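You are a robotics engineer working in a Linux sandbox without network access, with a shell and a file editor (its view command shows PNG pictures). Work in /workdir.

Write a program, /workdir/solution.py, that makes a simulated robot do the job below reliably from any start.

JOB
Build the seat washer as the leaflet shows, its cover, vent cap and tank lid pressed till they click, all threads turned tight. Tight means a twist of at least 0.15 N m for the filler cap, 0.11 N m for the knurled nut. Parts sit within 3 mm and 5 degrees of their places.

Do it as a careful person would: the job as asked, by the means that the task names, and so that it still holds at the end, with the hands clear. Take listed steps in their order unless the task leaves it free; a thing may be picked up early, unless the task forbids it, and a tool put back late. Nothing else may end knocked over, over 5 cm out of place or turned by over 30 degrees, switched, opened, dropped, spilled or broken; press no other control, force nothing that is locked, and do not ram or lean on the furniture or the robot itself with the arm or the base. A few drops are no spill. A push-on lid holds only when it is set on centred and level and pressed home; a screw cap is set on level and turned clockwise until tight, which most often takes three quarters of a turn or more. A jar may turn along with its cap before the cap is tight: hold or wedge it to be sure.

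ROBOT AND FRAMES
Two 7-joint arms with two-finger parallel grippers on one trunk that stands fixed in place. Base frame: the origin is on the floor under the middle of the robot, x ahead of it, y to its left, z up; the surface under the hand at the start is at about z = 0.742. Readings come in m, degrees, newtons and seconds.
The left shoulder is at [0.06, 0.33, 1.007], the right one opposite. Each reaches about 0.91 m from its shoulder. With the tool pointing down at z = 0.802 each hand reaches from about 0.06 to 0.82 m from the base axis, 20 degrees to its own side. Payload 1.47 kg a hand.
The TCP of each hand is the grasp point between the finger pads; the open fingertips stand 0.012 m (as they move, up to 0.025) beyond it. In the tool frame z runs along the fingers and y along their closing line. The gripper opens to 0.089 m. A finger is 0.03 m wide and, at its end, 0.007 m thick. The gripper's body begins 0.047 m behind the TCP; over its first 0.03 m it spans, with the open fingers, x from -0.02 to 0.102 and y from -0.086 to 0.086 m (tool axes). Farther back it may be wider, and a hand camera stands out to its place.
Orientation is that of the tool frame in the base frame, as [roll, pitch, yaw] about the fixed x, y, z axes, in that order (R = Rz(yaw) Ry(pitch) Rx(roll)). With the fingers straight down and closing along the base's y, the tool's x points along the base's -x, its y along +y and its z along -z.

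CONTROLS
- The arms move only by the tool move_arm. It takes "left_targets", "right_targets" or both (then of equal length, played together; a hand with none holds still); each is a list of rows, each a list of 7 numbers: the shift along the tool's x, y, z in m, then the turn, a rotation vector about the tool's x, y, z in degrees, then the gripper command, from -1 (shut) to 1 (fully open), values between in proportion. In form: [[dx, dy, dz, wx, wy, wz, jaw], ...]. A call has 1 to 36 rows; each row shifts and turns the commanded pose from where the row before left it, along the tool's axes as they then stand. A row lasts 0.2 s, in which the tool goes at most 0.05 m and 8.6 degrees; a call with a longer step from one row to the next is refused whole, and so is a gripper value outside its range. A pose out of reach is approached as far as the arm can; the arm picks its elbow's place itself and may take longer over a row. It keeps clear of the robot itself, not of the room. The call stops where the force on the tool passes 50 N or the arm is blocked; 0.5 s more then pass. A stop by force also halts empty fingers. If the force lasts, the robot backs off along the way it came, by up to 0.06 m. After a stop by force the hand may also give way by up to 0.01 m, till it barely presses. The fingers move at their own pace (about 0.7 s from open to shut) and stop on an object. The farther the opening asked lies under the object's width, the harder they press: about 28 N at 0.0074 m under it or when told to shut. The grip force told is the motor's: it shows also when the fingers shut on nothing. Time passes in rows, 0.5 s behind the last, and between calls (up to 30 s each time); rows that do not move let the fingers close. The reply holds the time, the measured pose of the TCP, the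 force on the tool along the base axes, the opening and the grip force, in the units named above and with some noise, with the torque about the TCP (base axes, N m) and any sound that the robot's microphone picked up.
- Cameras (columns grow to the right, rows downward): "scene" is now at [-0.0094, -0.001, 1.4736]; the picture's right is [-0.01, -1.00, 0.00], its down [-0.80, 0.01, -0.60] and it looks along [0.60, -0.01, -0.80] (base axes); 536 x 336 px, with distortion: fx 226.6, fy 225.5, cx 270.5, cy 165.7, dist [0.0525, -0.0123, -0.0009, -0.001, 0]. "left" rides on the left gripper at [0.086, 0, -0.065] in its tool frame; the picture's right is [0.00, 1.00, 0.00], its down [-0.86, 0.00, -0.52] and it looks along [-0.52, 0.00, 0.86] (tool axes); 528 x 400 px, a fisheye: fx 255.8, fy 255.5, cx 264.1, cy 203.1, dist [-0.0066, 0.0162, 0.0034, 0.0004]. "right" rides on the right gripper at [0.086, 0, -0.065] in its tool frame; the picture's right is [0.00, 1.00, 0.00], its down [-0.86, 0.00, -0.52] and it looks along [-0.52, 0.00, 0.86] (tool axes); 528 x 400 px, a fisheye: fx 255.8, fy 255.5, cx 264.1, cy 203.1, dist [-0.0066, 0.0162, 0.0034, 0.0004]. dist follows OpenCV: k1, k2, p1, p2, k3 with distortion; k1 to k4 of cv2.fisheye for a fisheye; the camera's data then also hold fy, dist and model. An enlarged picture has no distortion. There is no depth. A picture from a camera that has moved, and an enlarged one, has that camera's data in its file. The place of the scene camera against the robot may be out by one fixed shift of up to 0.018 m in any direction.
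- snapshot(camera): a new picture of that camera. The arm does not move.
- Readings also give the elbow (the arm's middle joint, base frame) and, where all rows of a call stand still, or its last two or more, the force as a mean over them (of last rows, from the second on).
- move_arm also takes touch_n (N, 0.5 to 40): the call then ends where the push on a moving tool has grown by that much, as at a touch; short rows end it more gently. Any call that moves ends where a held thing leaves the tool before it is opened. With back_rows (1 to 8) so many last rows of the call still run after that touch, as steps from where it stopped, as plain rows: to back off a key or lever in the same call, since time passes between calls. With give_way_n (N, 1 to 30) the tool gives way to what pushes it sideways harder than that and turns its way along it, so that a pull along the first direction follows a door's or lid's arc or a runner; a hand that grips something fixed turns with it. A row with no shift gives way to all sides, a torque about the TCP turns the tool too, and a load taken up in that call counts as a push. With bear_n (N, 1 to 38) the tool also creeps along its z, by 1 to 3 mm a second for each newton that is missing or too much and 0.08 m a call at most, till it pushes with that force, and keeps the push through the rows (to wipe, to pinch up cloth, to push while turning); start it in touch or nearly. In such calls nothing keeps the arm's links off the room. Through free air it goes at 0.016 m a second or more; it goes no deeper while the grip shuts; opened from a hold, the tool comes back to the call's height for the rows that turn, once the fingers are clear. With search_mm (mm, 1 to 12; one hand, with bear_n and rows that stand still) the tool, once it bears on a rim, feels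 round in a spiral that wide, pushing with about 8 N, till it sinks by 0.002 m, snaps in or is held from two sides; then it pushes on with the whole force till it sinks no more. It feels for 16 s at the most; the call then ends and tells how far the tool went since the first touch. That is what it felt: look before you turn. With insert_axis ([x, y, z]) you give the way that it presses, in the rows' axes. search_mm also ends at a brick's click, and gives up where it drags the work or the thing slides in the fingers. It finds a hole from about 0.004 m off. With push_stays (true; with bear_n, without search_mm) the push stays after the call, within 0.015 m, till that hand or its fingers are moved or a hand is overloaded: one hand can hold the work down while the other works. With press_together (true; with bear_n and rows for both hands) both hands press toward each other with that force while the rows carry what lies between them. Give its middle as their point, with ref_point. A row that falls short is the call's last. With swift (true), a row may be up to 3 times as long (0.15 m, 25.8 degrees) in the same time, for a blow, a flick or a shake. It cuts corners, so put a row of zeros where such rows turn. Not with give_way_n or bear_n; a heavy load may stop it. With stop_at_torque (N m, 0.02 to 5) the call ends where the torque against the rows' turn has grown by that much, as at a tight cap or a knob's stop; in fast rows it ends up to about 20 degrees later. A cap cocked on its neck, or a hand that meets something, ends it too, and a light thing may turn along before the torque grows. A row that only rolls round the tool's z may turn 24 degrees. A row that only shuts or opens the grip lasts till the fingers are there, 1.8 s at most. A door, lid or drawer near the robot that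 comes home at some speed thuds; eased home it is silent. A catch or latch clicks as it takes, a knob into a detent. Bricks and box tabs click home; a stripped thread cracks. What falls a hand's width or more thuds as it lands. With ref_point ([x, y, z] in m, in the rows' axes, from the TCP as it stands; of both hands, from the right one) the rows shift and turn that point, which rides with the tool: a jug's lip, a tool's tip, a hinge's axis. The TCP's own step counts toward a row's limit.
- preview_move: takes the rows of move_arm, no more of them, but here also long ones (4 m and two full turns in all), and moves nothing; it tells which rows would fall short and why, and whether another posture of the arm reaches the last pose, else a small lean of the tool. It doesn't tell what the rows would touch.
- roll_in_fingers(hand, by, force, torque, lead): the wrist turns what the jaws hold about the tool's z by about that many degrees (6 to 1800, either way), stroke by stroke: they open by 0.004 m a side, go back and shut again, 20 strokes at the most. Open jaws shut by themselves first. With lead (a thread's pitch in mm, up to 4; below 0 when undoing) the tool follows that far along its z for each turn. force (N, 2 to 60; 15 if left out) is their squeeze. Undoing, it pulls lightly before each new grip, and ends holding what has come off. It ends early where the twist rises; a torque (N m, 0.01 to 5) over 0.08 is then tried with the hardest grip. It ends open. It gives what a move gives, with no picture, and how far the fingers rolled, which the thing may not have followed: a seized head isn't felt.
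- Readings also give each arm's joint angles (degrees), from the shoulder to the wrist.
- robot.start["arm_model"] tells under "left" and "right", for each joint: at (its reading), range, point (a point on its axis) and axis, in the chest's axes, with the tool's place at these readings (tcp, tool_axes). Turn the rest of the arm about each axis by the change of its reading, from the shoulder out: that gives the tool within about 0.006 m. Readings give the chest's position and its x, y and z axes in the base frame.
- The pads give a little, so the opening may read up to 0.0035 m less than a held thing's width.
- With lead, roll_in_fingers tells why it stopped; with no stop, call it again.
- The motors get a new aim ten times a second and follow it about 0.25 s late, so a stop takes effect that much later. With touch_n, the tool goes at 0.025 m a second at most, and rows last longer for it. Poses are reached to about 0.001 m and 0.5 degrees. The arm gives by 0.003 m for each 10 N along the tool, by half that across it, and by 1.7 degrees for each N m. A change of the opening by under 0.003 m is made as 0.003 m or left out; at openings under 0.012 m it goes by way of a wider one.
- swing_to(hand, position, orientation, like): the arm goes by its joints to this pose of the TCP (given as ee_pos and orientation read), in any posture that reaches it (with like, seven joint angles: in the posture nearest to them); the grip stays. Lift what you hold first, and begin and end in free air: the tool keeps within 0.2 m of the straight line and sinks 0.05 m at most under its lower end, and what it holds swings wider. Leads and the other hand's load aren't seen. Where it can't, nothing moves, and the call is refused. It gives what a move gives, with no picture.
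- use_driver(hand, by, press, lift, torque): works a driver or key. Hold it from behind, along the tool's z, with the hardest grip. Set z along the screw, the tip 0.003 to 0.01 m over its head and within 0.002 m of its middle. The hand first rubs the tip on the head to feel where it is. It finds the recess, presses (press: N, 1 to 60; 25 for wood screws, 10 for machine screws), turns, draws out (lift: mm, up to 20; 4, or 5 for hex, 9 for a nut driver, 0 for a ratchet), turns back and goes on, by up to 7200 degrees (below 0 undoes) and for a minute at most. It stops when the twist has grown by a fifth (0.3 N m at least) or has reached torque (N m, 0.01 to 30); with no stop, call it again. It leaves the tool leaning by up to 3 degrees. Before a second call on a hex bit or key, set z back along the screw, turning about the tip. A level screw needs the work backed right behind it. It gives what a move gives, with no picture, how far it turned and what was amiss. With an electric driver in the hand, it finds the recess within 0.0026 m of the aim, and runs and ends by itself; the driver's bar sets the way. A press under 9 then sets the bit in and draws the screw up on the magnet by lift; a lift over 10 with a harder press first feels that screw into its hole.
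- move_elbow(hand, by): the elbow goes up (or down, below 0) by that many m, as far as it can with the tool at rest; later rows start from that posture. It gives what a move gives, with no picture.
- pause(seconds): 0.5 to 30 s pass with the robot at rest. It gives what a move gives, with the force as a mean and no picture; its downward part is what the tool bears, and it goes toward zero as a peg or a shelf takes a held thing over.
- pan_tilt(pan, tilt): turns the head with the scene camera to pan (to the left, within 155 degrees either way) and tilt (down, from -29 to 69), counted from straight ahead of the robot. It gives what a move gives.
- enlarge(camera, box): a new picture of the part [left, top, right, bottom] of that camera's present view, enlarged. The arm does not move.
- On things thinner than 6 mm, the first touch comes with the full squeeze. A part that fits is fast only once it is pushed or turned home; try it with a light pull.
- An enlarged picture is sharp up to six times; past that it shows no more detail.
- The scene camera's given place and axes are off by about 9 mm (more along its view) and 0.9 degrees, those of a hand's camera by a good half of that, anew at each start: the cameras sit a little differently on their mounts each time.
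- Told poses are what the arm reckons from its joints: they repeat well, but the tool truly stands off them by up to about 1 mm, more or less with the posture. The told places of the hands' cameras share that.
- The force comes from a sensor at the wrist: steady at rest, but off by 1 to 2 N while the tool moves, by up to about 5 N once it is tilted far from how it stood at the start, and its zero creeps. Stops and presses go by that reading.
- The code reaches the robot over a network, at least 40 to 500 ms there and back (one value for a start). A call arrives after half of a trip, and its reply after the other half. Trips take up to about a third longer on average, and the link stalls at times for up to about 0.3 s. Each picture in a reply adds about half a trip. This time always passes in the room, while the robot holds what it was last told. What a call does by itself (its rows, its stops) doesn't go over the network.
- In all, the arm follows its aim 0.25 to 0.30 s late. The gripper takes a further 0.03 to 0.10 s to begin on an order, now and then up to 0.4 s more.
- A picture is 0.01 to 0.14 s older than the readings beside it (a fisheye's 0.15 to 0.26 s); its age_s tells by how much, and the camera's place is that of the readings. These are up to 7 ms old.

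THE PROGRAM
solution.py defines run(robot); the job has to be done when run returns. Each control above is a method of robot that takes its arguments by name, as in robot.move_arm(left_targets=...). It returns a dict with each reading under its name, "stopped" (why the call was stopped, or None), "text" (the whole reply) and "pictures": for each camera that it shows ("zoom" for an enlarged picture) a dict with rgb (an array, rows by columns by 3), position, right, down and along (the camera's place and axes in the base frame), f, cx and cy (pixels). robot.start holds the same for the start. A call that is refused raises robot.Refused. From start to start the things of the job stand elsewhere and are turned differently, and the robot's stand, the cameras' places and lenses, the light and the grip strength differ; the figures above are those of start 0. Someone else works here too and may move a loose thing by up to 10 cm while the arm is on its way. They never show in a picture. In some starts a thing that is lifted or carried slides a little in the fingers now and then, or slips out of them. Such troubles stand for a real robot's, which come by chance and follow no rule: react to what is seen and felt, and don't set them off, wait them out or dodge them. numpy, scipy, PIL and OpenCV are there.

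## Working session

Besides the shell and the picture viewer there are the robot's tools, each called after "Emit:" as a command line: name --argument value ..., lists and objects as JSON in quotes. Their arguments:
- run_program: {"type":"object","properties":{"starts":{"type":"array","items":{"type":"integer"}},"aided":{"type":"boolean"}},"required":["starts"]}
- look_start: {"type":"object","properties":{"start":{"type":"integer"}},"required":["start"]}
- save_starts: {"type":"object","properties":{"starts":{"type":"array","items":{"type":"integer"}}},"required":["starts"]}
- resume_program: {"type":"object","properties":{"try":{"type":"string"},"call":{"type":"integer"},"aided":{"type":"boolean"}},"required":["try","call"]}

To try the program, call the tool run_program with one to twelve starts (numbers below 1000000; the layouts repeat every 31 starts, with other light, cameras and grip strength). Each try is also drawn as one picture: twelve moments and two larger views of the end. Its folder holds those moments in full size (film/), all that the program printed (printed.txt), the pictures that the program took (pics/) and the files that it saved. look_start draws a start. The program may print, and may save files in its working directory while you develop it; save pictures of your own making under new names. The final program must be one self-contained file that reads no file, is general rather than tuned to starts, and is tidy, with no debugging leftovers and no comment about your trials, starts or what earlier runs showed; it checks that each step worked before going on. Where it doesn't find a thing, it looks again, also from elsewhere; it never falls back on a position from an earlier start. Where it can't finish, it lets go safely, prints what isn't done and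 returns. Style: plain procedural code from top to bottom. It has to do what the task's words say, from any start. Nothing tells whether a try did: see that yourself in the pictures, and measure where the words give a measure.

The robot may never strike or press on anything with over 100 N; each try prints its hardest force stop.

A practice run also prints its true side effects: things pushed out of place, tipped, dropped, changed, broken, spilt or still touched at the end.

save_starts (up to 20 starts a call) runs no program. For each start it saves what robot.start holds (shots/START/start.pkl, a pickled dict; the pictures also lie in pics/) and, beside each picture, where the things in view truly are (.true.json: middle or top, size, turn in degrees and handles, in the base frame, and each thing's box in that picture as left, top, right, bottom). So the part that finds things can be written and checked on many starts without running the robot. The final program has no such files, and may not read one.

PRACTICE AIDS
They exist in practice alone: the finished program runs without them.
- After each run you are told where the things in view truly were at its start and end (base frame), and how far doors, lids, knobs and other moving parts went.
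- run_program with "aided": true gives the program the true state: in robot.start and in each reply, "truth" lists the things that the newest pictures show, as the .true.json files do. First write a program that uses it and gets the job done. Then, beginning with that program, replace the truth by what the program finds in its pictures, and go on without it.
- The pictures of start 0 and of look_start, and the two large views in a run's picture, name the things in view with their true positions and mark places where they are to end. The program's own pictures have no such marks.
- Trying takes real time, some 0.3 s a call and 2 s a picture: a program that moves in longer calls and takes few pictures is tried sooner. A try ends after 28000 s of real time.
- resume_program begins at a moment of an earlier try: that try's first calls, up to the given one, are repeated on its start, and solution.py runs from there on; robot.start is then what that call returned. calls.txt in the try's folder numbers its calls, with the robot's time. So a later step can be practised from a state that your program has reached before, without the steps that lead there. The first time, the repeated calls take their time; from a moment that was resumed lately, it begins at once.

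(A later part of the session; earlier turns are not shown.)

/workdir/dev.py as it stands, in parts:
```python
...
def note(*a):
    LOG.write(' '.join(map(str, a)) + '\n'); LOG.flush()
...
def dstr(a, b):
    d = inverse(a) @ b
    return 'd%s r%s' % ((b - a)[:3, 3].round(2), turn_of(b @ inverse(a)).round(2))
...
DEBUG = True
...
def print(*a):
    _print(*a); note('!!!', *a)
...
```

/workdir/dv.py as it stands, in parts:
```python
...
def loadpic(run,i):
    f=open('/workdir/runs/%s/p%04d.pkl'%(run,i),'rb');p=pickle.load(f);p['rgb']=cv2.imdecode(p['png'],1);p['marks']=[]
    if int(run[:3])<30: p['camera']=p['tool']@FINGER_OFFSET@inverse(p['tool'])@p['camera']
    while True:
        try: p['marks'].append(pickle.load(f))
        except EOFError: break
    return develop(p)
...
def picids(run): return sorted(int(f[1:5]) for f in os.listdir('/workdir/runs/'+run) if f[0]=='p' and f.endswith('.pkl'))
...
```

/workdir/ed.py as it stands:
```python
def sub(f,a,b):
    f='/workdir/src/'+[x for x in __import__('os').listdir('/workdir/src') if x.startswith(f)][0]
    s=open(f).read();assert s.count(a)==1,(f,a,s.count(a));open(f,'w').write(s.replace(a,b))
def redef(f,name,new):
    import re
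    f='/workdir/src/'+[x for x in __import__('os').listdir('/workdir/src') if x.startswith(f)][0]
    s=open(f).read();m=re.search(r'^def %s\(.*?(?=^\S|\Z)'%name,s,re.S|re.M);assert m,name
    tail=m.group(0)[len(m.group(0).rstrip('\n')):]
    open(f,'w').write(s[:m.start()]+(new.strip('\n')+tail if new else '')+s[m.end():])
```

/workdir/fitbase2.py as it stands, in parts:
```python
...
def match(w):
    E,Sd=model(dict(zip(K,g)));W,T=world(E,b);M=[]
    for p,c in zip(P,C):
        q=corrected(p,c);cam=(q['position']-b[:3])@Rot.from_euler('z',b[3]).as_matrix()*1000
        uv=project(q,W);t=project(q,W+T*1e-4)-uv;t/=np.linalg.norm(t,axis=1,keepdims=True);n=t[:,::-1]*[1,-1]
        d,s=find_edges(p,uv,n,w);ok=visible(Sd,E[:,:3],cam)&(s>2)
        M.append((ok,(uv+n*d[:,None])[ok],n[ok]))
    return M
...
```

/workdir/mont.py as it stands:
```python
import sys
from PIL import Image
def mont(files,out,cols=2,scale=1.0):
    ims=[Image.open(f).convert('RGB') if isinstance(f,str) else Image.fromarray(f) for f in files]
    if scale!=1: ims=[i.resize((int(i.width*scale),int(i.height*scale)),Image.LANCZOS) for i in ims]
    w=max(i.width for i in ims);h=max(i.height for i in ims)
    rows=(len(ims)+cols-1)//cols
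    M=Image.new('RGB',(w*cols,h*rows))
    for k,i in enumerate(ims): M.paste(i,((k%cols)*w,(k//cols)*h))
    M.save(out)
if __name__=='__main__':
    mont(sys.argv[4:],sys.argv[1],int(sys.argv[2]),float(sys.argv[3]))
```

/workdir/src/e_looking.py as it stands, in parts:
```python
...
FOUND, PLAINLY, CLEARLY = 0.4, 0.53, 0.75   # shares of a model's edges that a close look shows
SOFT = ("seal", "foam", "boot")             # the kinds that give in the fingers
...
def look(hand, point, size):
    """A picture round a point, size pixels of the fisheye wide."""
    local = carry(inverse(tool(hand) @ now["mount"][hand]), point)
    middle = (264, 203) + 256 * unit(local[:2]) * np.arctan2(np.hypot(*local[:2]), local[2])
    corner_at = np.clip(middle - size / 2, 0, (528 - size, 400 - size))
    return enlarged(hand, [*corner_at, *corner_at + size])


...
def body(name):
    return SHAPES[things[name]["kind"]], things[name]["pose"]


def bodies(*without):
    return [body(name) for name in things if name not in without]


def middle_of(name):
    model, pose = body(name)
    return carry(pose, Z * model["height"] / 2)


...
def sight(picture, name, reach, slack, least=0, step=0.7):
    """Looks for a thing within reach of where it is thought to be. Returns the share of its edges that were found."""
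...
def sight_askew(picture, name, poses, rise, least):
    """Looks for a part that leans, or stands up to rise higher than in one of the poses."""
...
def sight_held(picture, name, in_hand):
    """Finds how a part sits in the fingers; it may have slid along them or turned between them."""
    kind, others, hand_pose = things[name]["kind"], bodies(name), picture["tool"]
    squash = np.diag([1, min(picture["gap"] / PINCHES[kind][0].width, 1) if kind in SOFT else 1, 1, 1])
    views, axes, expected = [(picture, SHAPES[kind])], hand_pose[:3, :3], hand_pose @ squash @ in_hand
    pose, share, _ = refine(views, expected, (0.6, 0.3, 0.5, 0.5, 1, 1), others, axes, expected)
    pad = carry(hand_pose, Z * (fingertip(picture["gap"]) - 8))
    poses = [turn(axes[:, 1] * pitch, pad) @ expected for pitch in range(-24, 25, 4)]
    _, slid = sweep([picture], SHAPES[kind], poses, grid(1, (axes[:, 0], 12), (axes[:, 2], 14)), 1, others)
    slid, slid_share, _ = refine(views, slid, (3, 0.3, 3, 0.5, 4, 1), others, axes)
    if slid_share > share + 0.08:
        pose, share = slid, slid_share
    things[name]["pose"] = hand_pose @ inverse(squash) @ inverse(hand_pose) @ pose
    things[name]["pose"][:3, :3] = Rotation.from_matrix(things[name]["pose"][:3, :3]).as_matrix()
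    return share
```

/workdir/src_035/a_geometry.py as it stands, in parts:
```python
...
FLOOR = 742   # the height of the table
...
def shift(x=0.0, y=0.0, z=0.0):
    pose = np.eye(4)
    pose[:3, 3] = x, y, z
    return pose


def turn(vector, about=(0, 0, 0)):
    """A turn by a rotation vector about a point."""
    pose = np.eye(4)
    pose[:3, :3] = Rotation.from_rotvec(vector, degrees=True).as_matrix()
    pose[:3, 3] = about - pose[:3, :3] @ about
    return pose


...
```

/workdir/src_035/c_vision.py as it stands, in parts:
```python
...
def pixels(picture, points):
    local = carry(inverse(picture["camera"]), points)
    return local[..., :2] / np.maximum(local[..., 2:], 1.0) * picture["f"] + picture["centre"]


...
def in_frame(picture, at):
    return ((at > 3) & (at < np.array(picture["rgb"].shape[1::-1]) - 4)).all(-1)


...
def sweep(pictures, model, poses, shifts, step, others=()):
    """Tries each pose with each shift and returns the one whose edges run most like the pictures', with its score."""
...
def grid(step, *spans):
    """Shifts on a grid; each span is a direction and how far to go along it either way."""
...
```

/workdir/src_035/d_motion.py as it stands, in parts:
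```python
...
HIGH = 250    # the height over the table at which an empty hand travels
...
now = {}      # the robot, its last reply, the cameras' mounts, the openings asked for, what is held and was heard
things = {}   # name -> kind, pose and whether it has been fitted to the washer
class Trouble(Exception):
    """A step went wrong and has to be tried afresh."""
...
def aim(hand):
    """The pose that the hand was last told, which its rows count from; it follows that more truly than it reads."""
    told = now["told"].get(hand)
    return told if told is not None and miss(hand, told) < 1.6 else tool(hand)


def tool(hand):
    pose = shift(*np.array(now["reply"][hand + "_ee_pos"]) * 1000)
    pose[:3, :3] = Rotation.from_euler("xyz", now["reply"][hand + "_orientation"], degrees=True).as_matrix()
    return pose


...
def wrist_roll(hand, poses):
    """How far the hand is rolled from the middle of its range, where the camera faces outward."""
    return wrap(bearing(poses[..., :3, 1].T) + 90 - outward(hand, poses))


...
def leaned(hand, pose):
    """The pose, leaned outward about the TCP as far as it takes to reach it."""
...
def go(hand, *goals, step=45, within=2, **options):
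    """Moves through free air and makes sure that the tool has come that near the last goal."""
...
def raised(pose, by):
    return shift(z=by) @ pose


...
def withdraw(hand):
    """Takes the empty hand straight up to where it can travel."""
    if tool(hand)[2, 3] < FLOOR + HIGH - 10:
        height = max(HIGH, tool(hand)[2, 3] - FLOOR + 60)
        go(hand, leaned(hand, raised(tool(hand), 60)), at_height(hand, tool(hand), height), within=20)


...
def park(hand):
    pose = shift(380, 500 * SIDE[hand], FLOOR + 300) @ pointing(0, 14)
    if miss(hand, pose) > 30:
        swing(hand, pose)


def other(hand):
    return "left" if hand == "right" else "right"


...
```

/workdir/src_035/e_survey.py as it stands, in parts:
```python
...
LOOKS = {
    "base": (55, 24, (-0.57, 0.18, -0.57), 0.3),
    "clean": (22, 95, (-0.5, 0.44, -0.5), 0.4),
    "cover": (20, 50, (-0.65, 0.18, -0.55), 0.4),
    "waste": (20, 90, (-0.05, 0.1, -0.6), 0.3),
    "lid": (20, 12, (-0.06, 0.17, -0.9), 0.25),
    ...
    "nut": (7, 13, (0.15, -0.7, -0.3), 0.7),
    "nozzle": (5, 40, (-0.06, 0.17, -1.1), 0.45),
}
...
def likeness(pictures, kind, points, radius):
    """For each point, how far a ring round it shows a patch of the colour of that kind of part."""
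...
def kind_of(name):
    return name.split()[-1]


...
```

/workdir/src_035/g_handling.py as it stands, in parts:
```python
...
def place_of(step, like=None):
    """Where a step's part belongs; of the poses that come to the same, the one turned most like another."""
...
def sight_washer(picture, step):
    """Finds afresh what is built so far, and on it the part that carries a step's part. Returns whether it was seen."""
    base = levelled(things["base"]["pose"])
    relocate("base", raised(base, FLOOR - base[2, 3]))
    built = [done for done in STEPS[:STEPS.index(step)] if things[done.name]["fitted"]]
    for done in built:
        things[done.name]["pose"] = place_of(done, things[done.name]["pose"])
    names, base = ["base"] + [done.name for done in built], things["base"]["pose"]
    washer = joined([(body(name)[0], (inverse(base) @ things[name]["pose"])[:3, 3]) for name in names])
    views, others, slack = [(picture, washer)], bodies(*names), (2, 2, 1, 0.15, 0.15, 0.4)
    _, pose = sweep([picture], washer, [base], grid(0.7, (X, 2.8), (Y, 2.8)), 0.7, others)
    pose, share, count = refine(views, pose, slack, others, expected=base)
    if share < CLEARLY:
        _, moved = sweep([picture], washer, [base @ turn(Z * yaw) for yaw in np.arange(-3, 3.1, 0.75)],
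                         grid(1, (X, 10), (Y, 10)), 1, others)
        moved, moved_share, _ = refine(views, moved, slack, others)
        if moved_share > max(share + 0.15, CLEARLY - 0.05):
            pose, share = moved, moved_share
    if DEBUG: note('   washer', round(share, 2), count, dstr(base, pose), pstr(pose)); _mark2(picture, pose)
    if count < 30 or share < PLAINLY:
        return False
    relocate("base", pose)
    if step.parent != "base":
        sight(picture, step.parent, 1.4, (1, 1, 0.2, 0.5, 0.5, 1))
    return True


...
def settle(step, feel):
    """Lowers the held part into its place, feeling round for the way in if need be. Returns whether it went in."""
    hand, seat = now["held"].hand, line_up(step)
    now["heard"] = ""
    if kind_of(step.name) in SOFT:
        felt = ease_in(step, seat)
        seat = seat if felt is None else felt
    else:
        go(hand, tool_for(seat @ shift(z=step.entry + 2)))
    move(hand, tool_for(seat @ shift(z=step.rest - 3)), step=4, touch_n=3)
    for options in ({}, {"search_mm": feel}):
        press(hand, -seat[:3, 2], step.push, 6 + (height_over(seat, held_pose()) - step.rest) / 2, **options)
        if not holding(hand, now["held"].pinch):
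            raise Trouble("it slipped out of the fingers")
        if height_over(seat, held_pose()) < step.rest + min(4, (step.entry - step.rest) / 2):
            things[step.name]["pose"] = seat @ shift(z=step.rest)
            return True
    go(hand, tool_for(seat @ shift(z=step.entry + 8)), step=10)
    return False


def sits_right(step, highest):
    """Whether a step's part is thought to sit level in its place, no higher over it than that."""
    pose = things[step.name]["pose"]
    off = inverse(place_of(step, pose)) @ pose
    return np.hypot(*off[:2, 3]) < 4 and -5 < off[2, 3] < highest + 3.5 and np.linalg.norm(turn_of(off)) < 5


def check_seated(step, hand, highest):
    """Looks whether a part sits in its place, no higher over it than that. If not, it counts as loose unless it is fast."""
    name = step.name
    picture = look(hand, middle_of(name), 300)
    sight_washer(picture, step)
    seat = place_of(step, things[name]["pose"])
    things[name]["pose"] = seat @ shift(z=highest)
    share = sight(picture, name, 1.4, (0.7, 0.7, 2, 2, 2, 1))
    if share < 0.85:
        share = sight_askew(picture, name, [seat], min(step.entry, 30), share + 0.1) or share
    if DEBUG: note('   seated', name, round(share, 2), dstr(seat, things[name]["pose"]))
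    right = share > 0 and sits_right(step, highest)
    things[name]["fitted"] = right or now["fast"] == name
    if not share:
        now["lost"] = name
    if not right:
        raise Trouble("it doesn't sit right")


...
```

```bash
cd /workdir; cat drops.py t25.py t26.py t27.py dv.py ed.py; cat t8.py; cat x3.py; ls runs | tail -40; nproc
```

```text
exec(open('dv.py').read())
def samples():
    S=[]
    for f in sorted(glob.glob('runs/036*/log.txt')):
        for l in open(f):
            if l.startswith('DROP'):
                a=l.split('|');t=eval(a[3]);S.append(dict(run=f.split('/')[1],name=a[0][5:].strip(),ids=eval(a[1]),last=np.array(eval(a[2])),c=None if not t else np.array(t[0])*1000,tilt=t and t[1],yaw=t and t[2]))
    return S
def load(s):
    P=[loadpic(s['run'],i) for i in s['ids']];restore(P[-1]);return P[::2],P[1::2]
SYM=('seal','nut','foam','float')
def judge(s,pose):
    k=kind_of(s['name'])
    if pose is None: return False,'none'
    d=np.linalg.norm(carry(pose,Z*SHAPES[k]['height']/2)-s['c']);e=abs(lean_of(pose)-s['tilt'])
    if k in SYM: e=min(e,abs(180-lean_of(pose)-s['tilt']))
    return d<5 and e<8,'d%.0f t%.0f/%d'%(d,lean_of(pose),s['tilt'])
exec(open('drops.py').read())
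S=[s for s in samples() if s['c'] is not None and s['c'][2]>700];part=int(sys.argv[1])
for i,s in list(enumerate(S))[part::2]:
    W,C=load(s);k=kind_of(s['name']);others=bodies(s['name']);t=time.time()
    places=grid(5,(X,140),(Y,140))+(*(s['c'][:2]+(40,-30)),FLOOR)
    points, size = (places[::2, None] + Z * np.arange(5, 170, 10)[:, None]).reshape(-1, 3), span(SHAPES[k])
    points = points[np.abs(gap_to(others, points) - size / 2 - 3) < size / 2]
    patch = likeness(W, k, points, 0.6 * LOOKS[k][0]);c=[strongest(patch,points,size) for _ in range(3)]
    ds=[np.linalg.norm(m-s['c']) for _,m in c];j=int(np.argmin(ds));t1=time.time()
    sh,pose=search_fallen(C,k,c[j][1] if ds[j]<size else s['c']+3,others);ok,txt=judge(s,pose)
    print(i,k,'rank%d st%.2f d%.0f'%(j,c[j][0],ds[j]),'OK' if ok else 'BAD','%.2f'%sh,txt,'z%d'%s['c'][2],'%.0f+%.0fs'%(t1-t,time.time()-t1),flush=True)
exec(open('drops.py').read())
S=samples();ims=[]
for s in S:
    k=kind_of(s['name'])
    if (k in sys.argv[1].split(',') and (s['tilt'] is None or s['tilt']>30)) and (s['c'] is None or s['c'][2]>700):
        W,C=load(s);p=C[int(sys.argv[2])]
        if s['c'] is None: im=p['rgb']
        else:
            c=pixels(p,s['c']).astype(int);r=int(pixels_per_mm(p,s['c'])*span(SHAPES[k])*1.25);im=p['rgb'][max(c[1]-r,0):c[1]+r,max(c[0]-r,0):c[0]+r]
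        im=cv2.resize((np.sqrt(im/255.)*255).astype(np.uint8)[::-1,::-1],(210,210),interpolation=cv2.INTER_CUBIC)
        cv2.putText(im,'%s %s'%(k,s['tilt']),(3,14),0,.45,(0,0,0));ims.append(im)
mont(ims,'v.png',7,1);print(len(ims))
exec(open('dv.py').read())
import collections
R=sorted(os.path.basename(f) for f in glob.glob('runs/03[456]*') if f[-8:]!='_start37')
D=collections.defaultdict(list)
for r in R:
    P=[loadpic(r,i) for i in picids(r)[4:10]];T={}
    for p in P:
        for t in p['truth']:
            if t['name'] in TRUE: T[(t['name'],tuple(np.round(t['centre'],2)))]=t
    now['area']=(np.array([0,-999]),np.array([999,999]))
    for t in T.values():
        k=TRUE[t['name']];rad,h,col,gl=LOOKS[k];c=np.array([t['centre'][0]*1000,t['centre'][1]*1000,FLOOR+h])
        pts=grid(5,(X,5),(Y,5))+c;lk=likeness(P,k,pts,rad).max()
        v=[sample(colours(p),pixels(p,c+ring(rad,0,8)[:,:3])) for p in P if in_frame(p,pixels(p,c+ring(rad,0,8)[:,:3])).all()]
        if not v: print("unseen",r,k,t["centre"]);continue
        D[k].append((lk,*np.median(np.vstack(v),0),r[2:].replace('_start','_')))
for k,v in D.items():
    a=np.array([x[:4] for x in v]);o=np.argsort(a[:,0])[:3]
    print(k,LOOKS[k][2],'med',np.median(a,0).round(2),'sd',a[:,1:].std(0).round(2),'worst',' '.join('%s:%.2f%s'%(v[i][4],a[i,0],a[i,1:].round(2)) for i in o).replace('[ ','[').replace('  ',' '))
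import glob,pickle,sys,time
for f in sorted(glob.glob('/workdir/src/[a-y]_*.py')): exec(compile(open(f).read(),f,'exec'))
from mont import mont
np.set_printoptions(precision=2,suppress=True,linewidth=170)
def oldpic(p,mount=None):
    T=np.eye(4);T[:3,3]=p['tool'][0]*1000;T[:3,:3]=p['tool'][1]
    return develop(dict(rgb=p['rgb'],f=p['f'],centre=np.array([p['cx'],p['cy']]),tool=T,camera=T@(CAMERA_MOUNT if mount is None else mount),gap=p.get('gap',.0888)*1000))
def oldmount(c):
    return CAMERA_MOUNT@shift(*c[:3]*1000)@turn(np.degrees(c[3:]))
def overlay(pic,items,sc=1,gamma=False):
    im=pic['rgb']
    if gamma: im=(np.sqrt(im/255.)*255).astype(np.uint8)
    im=cv2.resize(im,None,fx=sc,fy=sc,interpolation=cv2.INTER_CUBIC)
    for model,pose,others in items:
        for p in pixels(pic,carry(pose,outline(pic,model,pose,others)[:,:3])):
            cv2.circle(im,(int(((p[0]+.5)*sc-.5)*16),int(((p[1]+.5)*sc-.5)*16)),14,(255,0,255),-1,cv2.LINE_AA,4)
    return im
def pstr(T): return '%s tilt %.1f yaw %.1f'%(T[:3,3].round(2),angle_between(T[:3,2],Z),bearing(T[:3,0]))
def fitparams(make,g,pics,poses,slack=(5,5,1.0,.3,.3,10),prior=0.3):
    """fit named dimensions of a model (edges only) over pictures"""
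    from scipy.optimize import least_squares
    K=list(g);x0=np.array([g[k] for k in K],float);x=x0.copy();P0=list(poses);poses=list(poses);n=len(pics)
    for w in(2,1.5,1.0,.7,.5,.5):
        m=make(dict(zip(K,x)));M=[]
        for i,p in enumerate(pics):
            eye=p['camera'][:3,3];E=m['edges'];W=carry(poses[i],E[:,:3])
            ok=in_frame(p,pixels(p,W))&unhidden(W,eye,m,poses[i],-.35)&unhidden(W,eye,hand_shape(p['gap']),p['tool'],-.1)
            at,nr=edge_normals(p,poses[i],E);d,s=nearest_edges(p,at,nr,max(1.5,w*pixels_per_mm(p,poses[i][:3,3])));M.append((at+nr*d[:,None],nr,ok&(s>2)))
        def mk(i,d): return shift(*d[:3])@turn(d[3:],P0[i][:3,3])@P0[i]
        def res(v):
            E=make(dict(zip(K,v)))['edges'];D=v[len(K):].reshape(n,6)
            return np.concatenate([((pixels(p,carry(mk(i,D[i]),E[:,:3]))-M[i][0])*M[i][1]).sum(1)*M[i][2] for i,p in enumerate(pics)]+[(v[:len(K)]-x0)*prior,(D/slack).ravel()*2])
        D=np.zeros(n*6) if w==2 else v[len(K):]
        v=least_squares(res,np.r_[x,D],loss='soft_l1',f_scale=.6,max_nfev=12).x;x=v[:len(K)];poses=[mk(i,v[len(K):].reshape(n,6)[i]) for i in range(n)]
    return dict(zip(K,x.round(2).tolist())),poses
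def loadpic(run,i):
    f=open('/workdir/runs/%s/p%04d.pkl'%(run,i),'rb');p=pickle.load(f);p['rgb']=cv2.imdecode(p['png'],1);p['marks']=[]
    if int(run[:3])<30: p['camera']=p['tool']@FINGER_OFFSET@inverse(p['tool'])@p['camera']
    while True:
        try: p['marks'].append(pickle.load(f))
        except EOFError: break
    return develop(p)
def restore(p):
    things.clear();things.update(pickle.loads(pickle.dumps(p['things'])));now.update(p['now'])
def showpics(run,ids,out='v.png',cols=3,sc=1,dots=True,gamma=True):
    ims=[]
    for i in ids:
        p=loadpic(run,i);restore(p)
        for n,T in p['marks']: things[n]['pose']=T
        ims.append(overlay(p,[(*body(n),bodies(n)) for n in dict(p['marks'])] if dots else [],1,gamma)[::-1,::-1])
    mont(ims,out,cols,sc)
import json
TRUE = {"washer base": "base", "clean tank": "clean", "strainer": "strainer", "waste tank": "waste", "float": "float", "motor boot": "boot", "motor": "motor", "impeller": "impeller",
        "foam filter": "foam", "brush nozzle": "nozzle", "filler cap": "cap", "tank lid": "lid", "knurled nut": "nut", "motor cover": "cover", "tank seal": "seal", "vent cap": "vent"}
def truth(s):
    d={}
    for c in ('scene','left','right'):
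        t=json.load(open(f'/workdir/shots/{s}/pics/000_{c}.true.json'))
        for x in [v for v in t.values() if isinstance(v,list)][0] if isinstance(t,dict) else t: d[(x['name'],tuple(x['centre']))]=x
    return list(d.values())
def scene(s):
    things.clear()
    for t in truth(s):
        k=TRUE[t["name"]];n=k
        if k=="seal": n="second seal" if "first seal" in things else "first seal"
        T=shift(t["centre"][0]*1000,t["centre"][1]*1000,742)@turn(Z*t["yaw"])
        if t.get('tilt',0)>45: T=raised(T,29)@turn(Y*90)@shift(z=-52)
        things[n]={"kind":k,"pose":T,"fitted":False}
    P=np.array([t["pose"][:2,3] for t in things.values()]);now["area"]=(P.min(0)-30,P.max(0)+30);now['floor']=742
import os
def surveypics(run):
    ids=sorted(int(f[1:5]) for f in os.listdir('/workdir/runs/'+run) if f[0]=='p' and f.endswith('.pkl'))
    P=[loadpic(run,i) for i in ids[4:10]];T={}
    for p in P:
        for t in p['truth']:
            if t['name'] in TRUE: T[(t['name'],tuple(t['centre']))]=t
    return P,list(T.values())
DEBUG=False
def note(*a): print(*a)
def _mark2(*a): pass
def dstr(a,b): return 'd%s r%s'%((b-a)[:3,3].round(2),turn_of(b@inverse(a)).round(2))
def picids(run): return sorted(int(f[1:5]) for f in os.listdir('/workdir/runs/'+run) if f[0]=='p' and f.endswith('.pkl'))
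def rawpic(run,i):
    f=open('/workdir/runs/%s/p%04d.pkl'%(run,i),'rb');p=pickle.load(f);p['marks']=[]
    while True:
        try: p['marks'].append(pickle.load(f))
        except EOFError: break
    return p
def tr(p,kind,near=None):
    c=[t for t in p['truth'] if TRUE.get(t['name'])==kind]
    return min(c,key=lambda t:0 if near is None else np.linalg.norm(np.array(t['centre'])*1000-near)) if c else None
def sub(f,a,b):
    f='/workdir/src/'+[x for x in __import__('os').listdir('/workdir/src') if x.startswith(f)][0]
    s=open(f).read();assert s.count(a)==1,(f,a,s.count(a));open(f,'w').write(s.replace(a,b))
def redef(f,name,new):
    import re
    f='/workdir/src/'+[x for x in __import__('os').listdir('/workdir/src') if x.startswith(f)][0]
    s=open(f).read();m=re.search(r'^def %s\(.*?(?=^\S|\Z)'%name,s,re.S|re.M);assert m,name
    tail=m.group(0)[len(m.group(0).rstrip('\n')):]
    open(f,'w').write(s[:m.start()]+(new.strip('\n')+tail if new else '')+s[m.end():])
exec(open('dv.py').read())
S=[int(a) for a in sys.argv[1:]] or range(12)
_search=search
def search(P,k,*a):
    m,pose=_search(P,k,*a);M[k]=min(M.get(k,1),m);return m,pose
for s in S:
    P,T=surveypics('026_start%d'%s);t0=time.time()
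    P=[develop(dict(p,rgb=p['rgb'][:436])) for p in P];it=iter(P+P)
    overview=lambda *a:next(it)
    things.clear();out=[];M={};survey()
    for n,th in things.items():
            k=th['kind'];pose=th['pose']
            c=[t for t in T if TRUE[t['name']]==k]
            e=''
            if c:
                t=min(c,key=lambda t:np.linalg.norm(np.array(t['centre'])*1000-middle_of(n)));d=np.linalg.norm(np.array(t['centre'][:2])*1000-middle_of(n)[:2])
                if d>6:e+=' D%.0f'%d
                if k in('base','clean','waste','lid','nozzle'):
                    a=wrap(bearing(pose[:3,0])-t['yaw']) if k=='base' else wrap(2*(bearing(pose[:3,0])-t['yaw']))/2
                    if abs(a)>3.5:e+=' A%.0f'%a
                if k=='cover' and t['tilt']>45 and abs(wrap(bearing(pose[:3,2])-t['yaw']))>4:e+=' ax%.0f/%.0f'%(bearing(pose[:3,2]),t['yaw'])
            if e or M[k]<.43:out.append('%s:%.2f%s'%(k[:5],M[k],e))
    t1=time.time();mv=[keep_track(p) for p in P[2:4]]
    print(s,'%.0fs'%(t1-t0),len(things),' '.join(out),mv,'%.0fs'%(time.time()-t1),flush=True)
    pickle.dump((things,now['area']),open('/tmp/found%d.pkl'%s,'wb'))

def true_pose_guess(name):
    t = true_of(things[name]["kind"], tool(DEV["hand"])[:3, 3])
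    return t
def run(robot):
    dev_begin(robot)
    things.clear()
    now.update(robot=robot, reply=robot.start, mount={}, told={}, asked=dict.fromkeys(SIDE, FULLY_OPEN), held=None, lost=None, fast=None, heard="")
    rng = np.random.default_rng(int(abs(robot.start["left_ee_pos"][0] * 1e4 + robot.start["right_ee_pos"][1] * 1e6)))
    for hand in SIDE: calibrate(hand)
    survey()
    checkpoint("survey", first=0)
    names = [s.name for s in STEPS if s.name in things and s.name != "second seal"]
    rng.shuffle(names)
    done = 0
    for name in names:
        if done >= 9: break
        try:
            clear_hands(); now["lost"] = None
            step = [s for s in STEPS if s.name == name][0]
            start = things[name]["pose"]
            plan = plan_move(name, start, start if not lying(start) else shift(*middle_of(name)[:2], FLOOR), 20, bodies(name))
            if plan.cost > 45: continue
            pick(plan); hand = plan.hand
            a = tool(hand); go(hand, leaned(hand, raised(a, 30)), step=15, within=99)
            top = leaned(hand, raised(a, rng.uniform(125, 145)))
            target = things["base"]["pose"][:3, 3] + things["base"]["pose"][:3, 0] * rng.choice([-94, 0, 94])
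            end = leaned(hand, shift(*(target - a[:3, 3])[:2]) @ top)
            poses = [aim(hand)]
            for goal in (top, end): poses += way(hand, poses[-1], goal, 45, 8.4)
            k = int(rng.integers(3, max(len(poses) - 1, 4))) if rng.random() < 0.5 else int(rng.integers(3, 5))
            rows = []
            for i, (p, q) in enumerate(zip(poses, poses[1:])):
                if i >= k: now["asked"][hand] = plan.pinch.width + 10
                rows.append(row(hand, inverse(p) @ q))
            now["asked"][hand] = plan.pinch.width + 10
            call("move_arm", **{hand + "_targets": rows[:k + 3] + [row(hand)] * 3}); now["told"][hand] = None
            now["held"] = None; last = tool(hand)[:3, 3]
            call("pause", seconds=2)
            withdraw(hand); done += 1
            hand = "left" if last[1] > 0 else "right"
            def over(x, y):
                pose = pointing(0, 14)
                pose[:3, 3] = (np.clip(x, 440, 740), y, FLOOR + 358) - pose[:3, :3] @ CAMERA_MOUNT[:3, 3]
                take_turn(hand); swing(hand, leaned(hand, pose))
                if now["asked"][hand] < 80: grip(hand, FULLY_OPEN)
            ids = []; t = None; noise = rng.normal(0, 3, 3)
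            for offset in ROUND_ABOUT:
                over(*last[:2] + offset)
                w = wide(hand)
                t = true_of(things[name]["kind"], last)
                c = np.array(t["centre"]) * 1000 if t else last * (1, 1, 0) + Z * 755
                z = look(hand, c + noise, min(1.8 * span(body(name)[0]) + 70, 220) if t else 220)
                ids += [w["id"], z["id"]]
            note("DROP", name, "|", ids, "|", last.round().tolist(), "|", t and (t["centre"], t["tilt"], t["yaw"]), "| from", start[:3, 3].round().tolist(), "k", k, len(poses))
            if t:
                half = body(name)[0]["height"] / 2
                things[name]["pose"] = shift(*c) @ turn(Z * t["yaw"]) @ turn(Y * t["tilt"]) @ shift(z=-half)
                if c[2] < 700: del things[name]
            else: things[name]["pose"] = shift(*last[:2], FLOOR)
        except (Trouble, robot.Refused) as e:
            note("!!!", name, e)
        except Exception:
            note(traceback.format_exc())
    clear_hands()
027_start9
028_start1
028_start3
028_start5
028_start9
029_start5
030_start5
031_start5
032_start5
033_start5
034_start1
034_start2
034_start4
034_start5
034_start6
034_start7
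034_start8
034_start9
035_start10
035_start11
035_start12
035_start13
035_start14
035_start31
035_start32
035_start34
035_start36
035_start37
035_start39
035_start40
036_start15
036_start62
036_start63
036_start64
036_start66
036_start68
036_start69
036_start71
036_start73
036_start74
2
```

```bash
cd /workdir; cat lg.py ctx.py sp.py | head -40; for r in runs/035_*; do echo == $r; grep -n '!!!' $r/log.txt | cut -c1-110 | head -12; done
```

```text
import sys,re
# compact log: lg.py run [from_tag [to_tag]] ; only non-call lines
L=open('/workdir/runs/%s/log.txt'%sys.argv[1]).read().split('\n')
pat=sys.argv[2] if len(sys.argv)>2 else 'PLAN|!!!|held|pressed|seated|Trace|Error'
last=''
for l in L:
    if l.startswith('#'): last=l.split()[0]
    if re.search(pat,l): print(last if not l.startswith('#') else '',re.sub(r'\s+',' ',l)[:int(sys.argv[3]) if len(sys.argv)>3 else 130])
import sys,re
# ctx.py run pattern before after [nth] [width]
L=open('/workdir/runs/%s/log.txt'%sys.argv[1]).read().split('\n')
k=[i for i,l in enumerate(L) if re.search(sys.argv[2],l)][int(sys.argv[5]) if len(sys.argv)>5 else 0]
for l in L[max(k-int(sys.argv[3]),0):k+int(sys.argv[4])+1]:
    l=re.sub(r'\s+',' ',l);l=re.sub(r"J\[.*?\]|Tz \S+|'insert_axis': \[.*?\]|move_ | \((right|left) hand\)","",l).replace("'","").replace('[ ','[');print(l[:int(sys.argv[6]) if len(sys.argv)>6 else 150])
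exec(open('/workdir/dv.py').read())
a=sys.argv
ids=[int(x) for x in a[2].split(',')]
showpics(a[1],ids,cols=int(a[3]) if len(a)>3 else min(3,len(ids)),sc=float(a[4]) if len(a)>4 else 1,dots=not(len(a)>5))
== runs/035_start10
102:!!! second seal: it has slid too far in the fingers
132:!!! second seal: it has slid too far in the fingers
162:!!! second seal: it has slid too far in the fingers
894:!!! The seat washer is built.
== runs/035_start11
99:!!! first seal: it slipped out of the fingers
162:!!! first seal: it isn't where it was
224:!!! first seal: it isn't where it was
261:!!! first seal: it isn't where it was
322:!!! first seal: it isn't where it was
383:!!! first seal: it isn't where it was
420:!!! first seal: it isn't where it was
421:!!! Giving up: the first seal can't be fitted.
424:!!! Not done: first seal, second seal, boot, motor, impeller, nut, cover, foam, vent, clean, strainer, cap
== runs/035_start12
80:!!! first seal: the arm was stopped on its way
122:!!! first seal: the arm was stopped on its way
164:!!! first seal: the arm was stopped on its way
166:!!! first seal: it slipped out of the fingers
256:!!! first seal: the fingers missed it
269:!!! first seal: the fingers missed it
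282:!!! first seal: the fingers missed it
283:!!! Giving up: the first seal can't be fitted.
286:!!! Not done: first seal, second seal, boot, motor, impeller, nut, cover, foam, vent, clean, strainer, cap
== runs/035_start13
114:!!! second seal: something has been moved
848:!!! The seat washer is built.
== runs/035_start14
58:!!! first seal: the fingers met something
65:!!! first seal: something has been moved
824:!!! The seat washer is built.
== runs/035_start31
69:!!! first seal: it has slid too far in the fingers
99:!!! first seal: it has slid too far in the fingers
130:!!! first seal: it has slid too far in the fingers
160:!!! first seal: it has slid too far in the fingers
190:!!! first seal: it has slid too far in the fingers
281:!!! second seal: it doesn't sit right
301:!!! second seal: it has slid too far in the fingers
1041:!!! The seat washer is built.
== runs/035_start32
357:!!! nut: it doesn't sit right
361:!!! nut: the arm was stopped on its way
932:!!! nozzle: it doesn't sit right
967:!!! The seat washer is built.
== runs/035_start34
202:!!! boot: it slipped out of the fingers
368:!!! motor: it doesn't go in
433:!!! motor: it doesn't go in
498:!!! motor: it doesn't go in
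563:!!! motor: it doesn't go in
628:!!! motor: it doesn't go in
693:!!! motor: it doesn't go in
758:!!! motor: it doesn't go in
759:!!! Giving up: the motor can't be fitted.
772:!!! Not done: motor, impeller, nut, cover, foam, vent, clean, strainer, cap, waste, float, lid, nozzle
== runs/035_start36
846:!!! The seat washer is built.
== runs/035_start37
21:!!! Giving up: the right camera doesn't show the fingers.
24:!!! Not done: first seal, second seal, boot, motor, impeller, nut, cover, foam, vent, clean, strainer, cap,
== runs/035_start39
217:!!! impeller: it doesn't sit right
806:!!! lid: it doesn't sit right
888:!!! The seat washer is built.
== runs/035_start40
255:!!! nut: it slipped out of the fingers
311:!!! nut: it isn't where it was
345:!!! nut: no hand can get at it
378:!!! nut: no hand can get at it
444:!!! nut: it isn't where it was
478:!!! nut: no hand can get at it
511:!!! nut: no hand can get at it
512:!!! Giving up: the nut can't be fitted.
514:!!! Not done: nut, cover, foam, vent, clean, strainer, cap, waste, float, lid, nozzle
```

```bash
cd /workdir; cat runs/035_*/log.txt | grep '   seated' | python3 -c "
import sys,re,collections,numpy as np
D=collections.defaultdict(list)
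for l in sys.stdin:
    m=re.match(r'\s+seated (.*) ([\d.]+) d\[(.*)\] r\[(.*)\]',l)
    D[m[1]].append([float(m[2])]+list(map(float,m[3].split()))+list(map(float,m[4].split())))
np.set_printoptions(precision=1,suppress=True,linewidth=200)
for k,v in D.items():
    a=np.array(v);xy=np.hypot(a[:,1],a[:,2]);r=np.linalg.norm(a[:,4:],axis=1)
    print(k,len(a),'share',(np.sort(a[:,0])[:4]*100).round(),'xy',np.sort(xy)[-4:],'z',np.sort(a[:,3])[[0,1,len(a)//2,-2,-1]],'r',np.sort(r)[-3:])
"
```

```text
first seal 9 share [75. 75. 80. 83.] xy [0.6 0.7 0.7 0.7] z [0.4 0.4 0.6 0.8 0.9] r [0.9 1.  1.7]
second seal 10 share [68. 79. 85. 87.] xy [0.6 0.6 0.7 2. ] z [0.4 0.4 0.5 0.7 5. ] r [ 0.9  1.3 23.8]
boot 9 share [64. 88. 91. 94.] xy [0.5 0.5 0.6 0.6] z [-1.   0.1  0.2  0.4  0.4] r [0.2 0.3 0.5]
motor 8 share [89. 89. 91. 93.] xy [1.2 1.3 1.3 1.3] z [0.3 0.5 0.8 1.  1.4] r [0.6 0.9 0.9]
impeller 9 share [79. 81. 81. 83.] xy [2.1 2.9 3.6 4.1] z [0.1 0.5 0.8 0.8 1.3] r [1.3 1.4 1.7]
nut 30 share [72. 76. 81. 83.] xy [1.3 1.4 1.8 6.9] z [0.3 0.4 6.8 7.5 7.6] r [1.7 2.  5.7]
cover 14 share [64. 69. 72. 73.] xy [0.6 0.6 0.7 1.1] z [1.3 1.4 1.7 1.8 3. ] r [0.4 0.4 0.6]
foam 7 share [89. 90. 93. 93.] xy [1.  1.3 1.4 1.5] z [1.1 1.5 1.7 1.9 2.6] r [0.3 0.4 0.6]
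vent 14 share [78. 80. 86. 91.] xy [0.9 0.9 0.9 0.9] z [1.9 2.2 2.6 3.  3. ] r [0.5 0.6 0.6]
clean 7 share [83. 85. 86. 88.] xy [0.7 1.1 1.2 1.3] z [-0.6 -0.4 -0.1  0.4  0.8] r [0.5 1.  1.1]
strainer 7 share [87. 91. 93. 95.] xy [1.  1.3 1.3 1.7] z [0.  0.3 0.4 0.8 1. ] r [1.1 1.1 1.8]
cap 21 share [72. 81. 82. 83.] xy [0.6 0.8 1.3 1.4] z [-0.6 -0.   8.5  9.2  9.4] r [1.1 1.3 2.8]
waste 7 share [81. 82. 89. 91.] xy [1.1 1.2 1.2 1.3] z [-0.2 -0.1  0.3  0.4  0.5] r [0.4 0.4 0.4]
float 7 share [76. 81. 86. 87.] xy [1.2 1.5 1.9 1.9] z [1.6 1.6 1.7 2.  2.7] r [0.5 0.5 1.2]
lid 15 share [71. 72. 74. 76.] xy [1.5 1.9 2.1 4.5] z [-0.8 -0.5  0.2  1.7  3.3] r [2.  2.1 6.7]
nozzle 8 share [74. 75. 80. 81.] xy [2.4 3.  3.5 4.1] z [-0.5 -0.   0.6  0.8  0.9] r [2.3 2.7 2.8]
```

```bash
cd /workdir; export OMP_NUM_THREADS=1; cat > t28.py <<'E'
exec(open('dv.py').read())
R=sorted(os.path.basename(f) for f in glob.glob('runs/03[456]*') if f[-8:]!='_start37')[::2];ims=[]
for r in R:
    P=[loadpic(r,i) for i in picids(r)[4:10]]
    t=[t for p in P for t in p['truth'] if t['name']=='brush nozzle']
    if not t: continue
    c=np.array(t[0]['centre'])*1000;n=0
    for p in P:
        a=pixels(p,c)
        if in_frame(p,a+(45,45)) and in_frame(p,a-(45,45)) and n<2:
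            a=a.astype(int);ims.append(cv2.resize(p['rgb'][a[1]-45:a[1]+45,a[0]-45:a[0]+45][::-1,::-1],(180,180),interpolation=cv2.INTER_CUBIC));n+=1
mont(ims[:21],'v.png',7,1)
E
python3 t28.py
```

```text
(no output)
```

View /workdir/v.png

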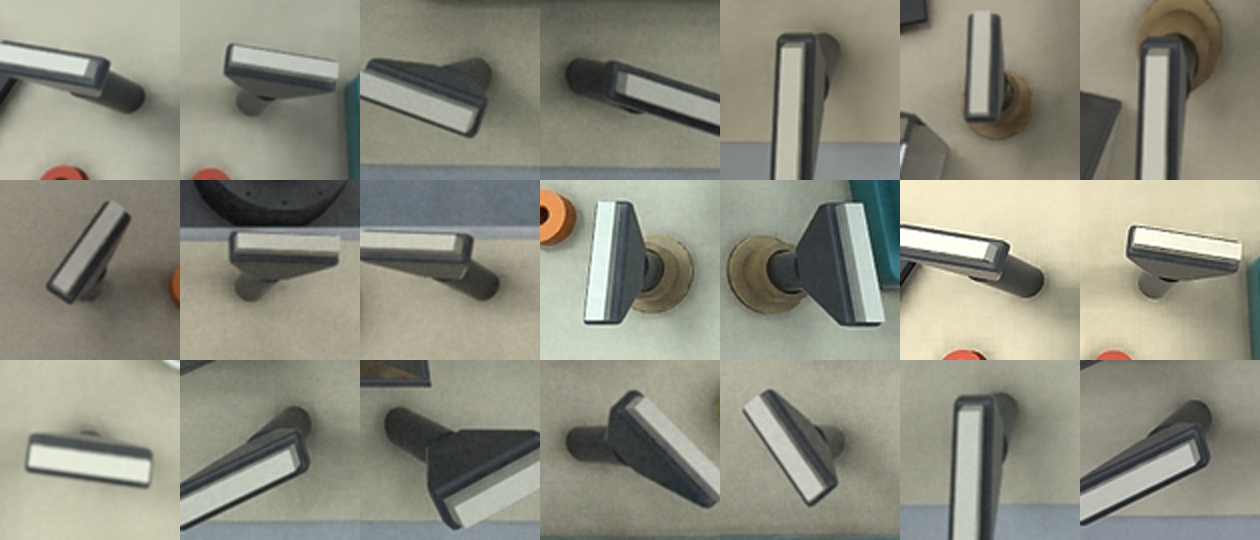

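```bash
cd /workdir; export OMP_NUM_THREADS=1; cat > t29.py <<'E'
exec(open('dv.py').read())
R=sorted(os.path.basename(f) for f in glob.glob('runs/03[456]*') if f[-8:]!='_start37');D=[]
for r in R:
    P=[loadpic(r,i) for i in picids(r)[4:10]]
    t=[t for p in P for t in p['truth'] if t['name']=='brush nozzle']
    if t: D.append((r,P,np.array(t[0]['centre'])*1000))
now['area']=(np.array([0,-999]),np.array([999,999]))
res=[]
for b,g in((-1.1,.45),(-.9,.4),(-1.0,.6)):
  for rad in (3,6):
    for h in (8,20,40,55):
        LOOKS['nozzle']=(rad,h,(-.05,.14,b),g)
        v=[likeness([p for p in P if in_frame(p,pixels(p,c))],'nozzle',grid(5,(X,5),(Y,5))+(c[0],c[1],FLOOR+h),rad) for r,P,c in D]
        v=np.array([np.max(x) for x in v]);print(b,g,rad,h,np.sort(v)[[0,1,2,len(v)//2]],D[v.argmin()][0],flush=True)
E
python3 t29.py
```

```text
-1.1 0.45 3 8 [0.23 0.29 0.3  0.49] 035_start14
-1.1 0.45 3 20 [0.28 0.29 0.31 0.51] 034_start5
-1.1 0.45 3 40 [0.27 0.28 0.3  0.48] 035_start36
-1.1 0.45 3 55 [0.27 0.27 0.27 0.5 ] 036_start66
-1.1 0.45 6 8 [0.19 0.2  0.2  0.43] 035_start36
-1.1 0.45 6 20 [0.17 0.2  0.26 0.44] 035_start36
-1.1 0.45 6 40 [0.17 0.19 0.26 0.44] 034_start5
-1.1 0.45 6 55 [0.16 0.18 0.21 0.4 ] 034_start5
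-0.9 0.4 3 8 [0.23 0.39 0.41 0.54] 035_start14
-0.9 0.4 3 20 [0.38 0.41 0.42 0.57] 034_start5
-0.9 0.4 3 40 [0.37 0.4  0.4  0.58] 035_start36
-0.9 0.4 3 55 [0.36 0.36 0.38 0.55] 036_start66
-0.9 0.4 6 8 [0.18 0.26 0.27 0.46] 035_start14
-0.9 0.4 6 20 [0.24 0.27 0.33 0.52] 035_start36
-0.9 0.4 6 40 [0.23 0.25 0.32 0.51] 034_start5
-0.9 0.4 6 55 [0.22 0.24 0.27 0.45] 034_start5
-1.0 0.6 3 8 [0.22 0.4  0.4  0.54] 035_start14
-1.0 0.6 3 20 [0.4  0.42 0.43 0.56] 034_start5
-1.0 0.6 3 40 [0.39 0.4  0.42 0.56] 035_start36
-1.0 0.6 3 55 [0.37 0.37 0.4  0.54] 036_start66
-1.0 0.6 6 8 [0.18 0.28 0.28 0.46] 035_start14
-1.0 0.6 6 20 [0.26 0.29 0.33 0.5 ] 035_start36
-1.0 0.6 6 40 [0.26 0.26 0.32 0.5 ] 034_start5
-1.0 0.6 6 55 [0.26 0.26 0.28 0.45] 034_start5
```

```bash
cd /workdir; export OMP_NUM_THREADS=1; cat > e40.py <<'E'
from ed import *
sub('e_s','"nozzle": (5, 40, (-0.06, 0.17, -1.1), 0.45)','"nozzle": (3, 25, (-0.05, 0.14, -0.95), 0.45)')
# 1
sub('g_','''    if kind_of(step.name) in SOFT:
        felt''','''    if step.name in ("boot", "foam"):
        felt''')
# 2
sub('e_l','''    if slid_share > share + 0.08:
''','''    against_its_weight = (slid - expected)[2, 3] > 1.5
    if slid_share > share + (0.25 if against_its_weight else 0.08):
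''')
# 3
sub('g_','sight(picture, step.parent, 1.4, (1, 1, 0.2, 0.5, 0.5, 1))','sight(picture, step.parent, 1.4, (0.7, 0.7, 0.2, 0.5, 0.5, 1), CLEARLY - 0.1)')
sub('g_','np.hypot(*off[:2, 3]) < 4 and','np.hypot(*off[:2, 3]) < 5 and')
redef('g_','check_seated','''
def sight_seated(picture, step, highest):
    """Finds a part that has been set in its place. Returns the share of its edges that were found."""
    name = step.name
    sight_washer(picture, step)
    seat = place_of(step, things[name]["pose"])
    heights = np.linspace(0, highest, int(highest / 1.5) + 1) if now["fast"] == name else [highest]
    things[name]["pose"] = sweep([picture], body(name)[0], [seat @ shift(z=z) for z in heights],
                                 grid(0.7, (X, 0.7), (Y, 0.7)), 0.7, bodies(name))[1]
    share = sight(picture, name, 1.4, (0.7, 0.7, 2, 2, 2, 1), PLAINLY)
    if share < 0.85:
        share = sight_askew(picture, name, [seat], min(step.entry, 30), max(share + 0.1, PLAINLY)) or share
    if DEBUG: note('   seated', name, round(share, 2), dstr(seat, things[name]["pose"]))
    return share


def second_look(hand, name):
    """A picture of a part from higher up and farther round it; the hand then comes back."""
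    start, middle = aim(hand), middle_of(name)
    higher = leaned(hand, raised(start, 70))
    go(hand, higher, leaned(hand, turn(-Z * np.copysign(60, wrist_roll(hand, start)), middle) @ higher), within=99)
    picture = look(hand, middle, 220)
    go(hand, higher, start, within=99)
    return picture


def check_seated(step, hand, highest):
    """Looks whether a part sits in its place, no higher over it than that. If not, it counts as loose unless it is fast."""
    name = step.name
    share = sight_seated(look(hand, middle_of(name), 300), step, highest)
    if not (share and sits_right(step, highest)):
        share = sight_seated(second_look(hand, name), step, highest)
    right = share > 0 and sits_right(step, highest)
    things[name]["fitted"] = right or now["fast"] == name
    if not share:
        now["lost"] = name
    if not right:
        raise Trouble("it doesn't sit right")
''')
# 4
sub('i_','''        withdraw(hand)


def fit''','''        withdraw(hand)
        if tool(other(hand))[2, 3] < FLOOR + HIGH - 10:
            park(hand)


def fit''')
E
python3 e40.py; python3 t26.py cap,vent,impeller,strainer,boot,lid,motor,nozzle,waste,clean 0
```

```text
35
```

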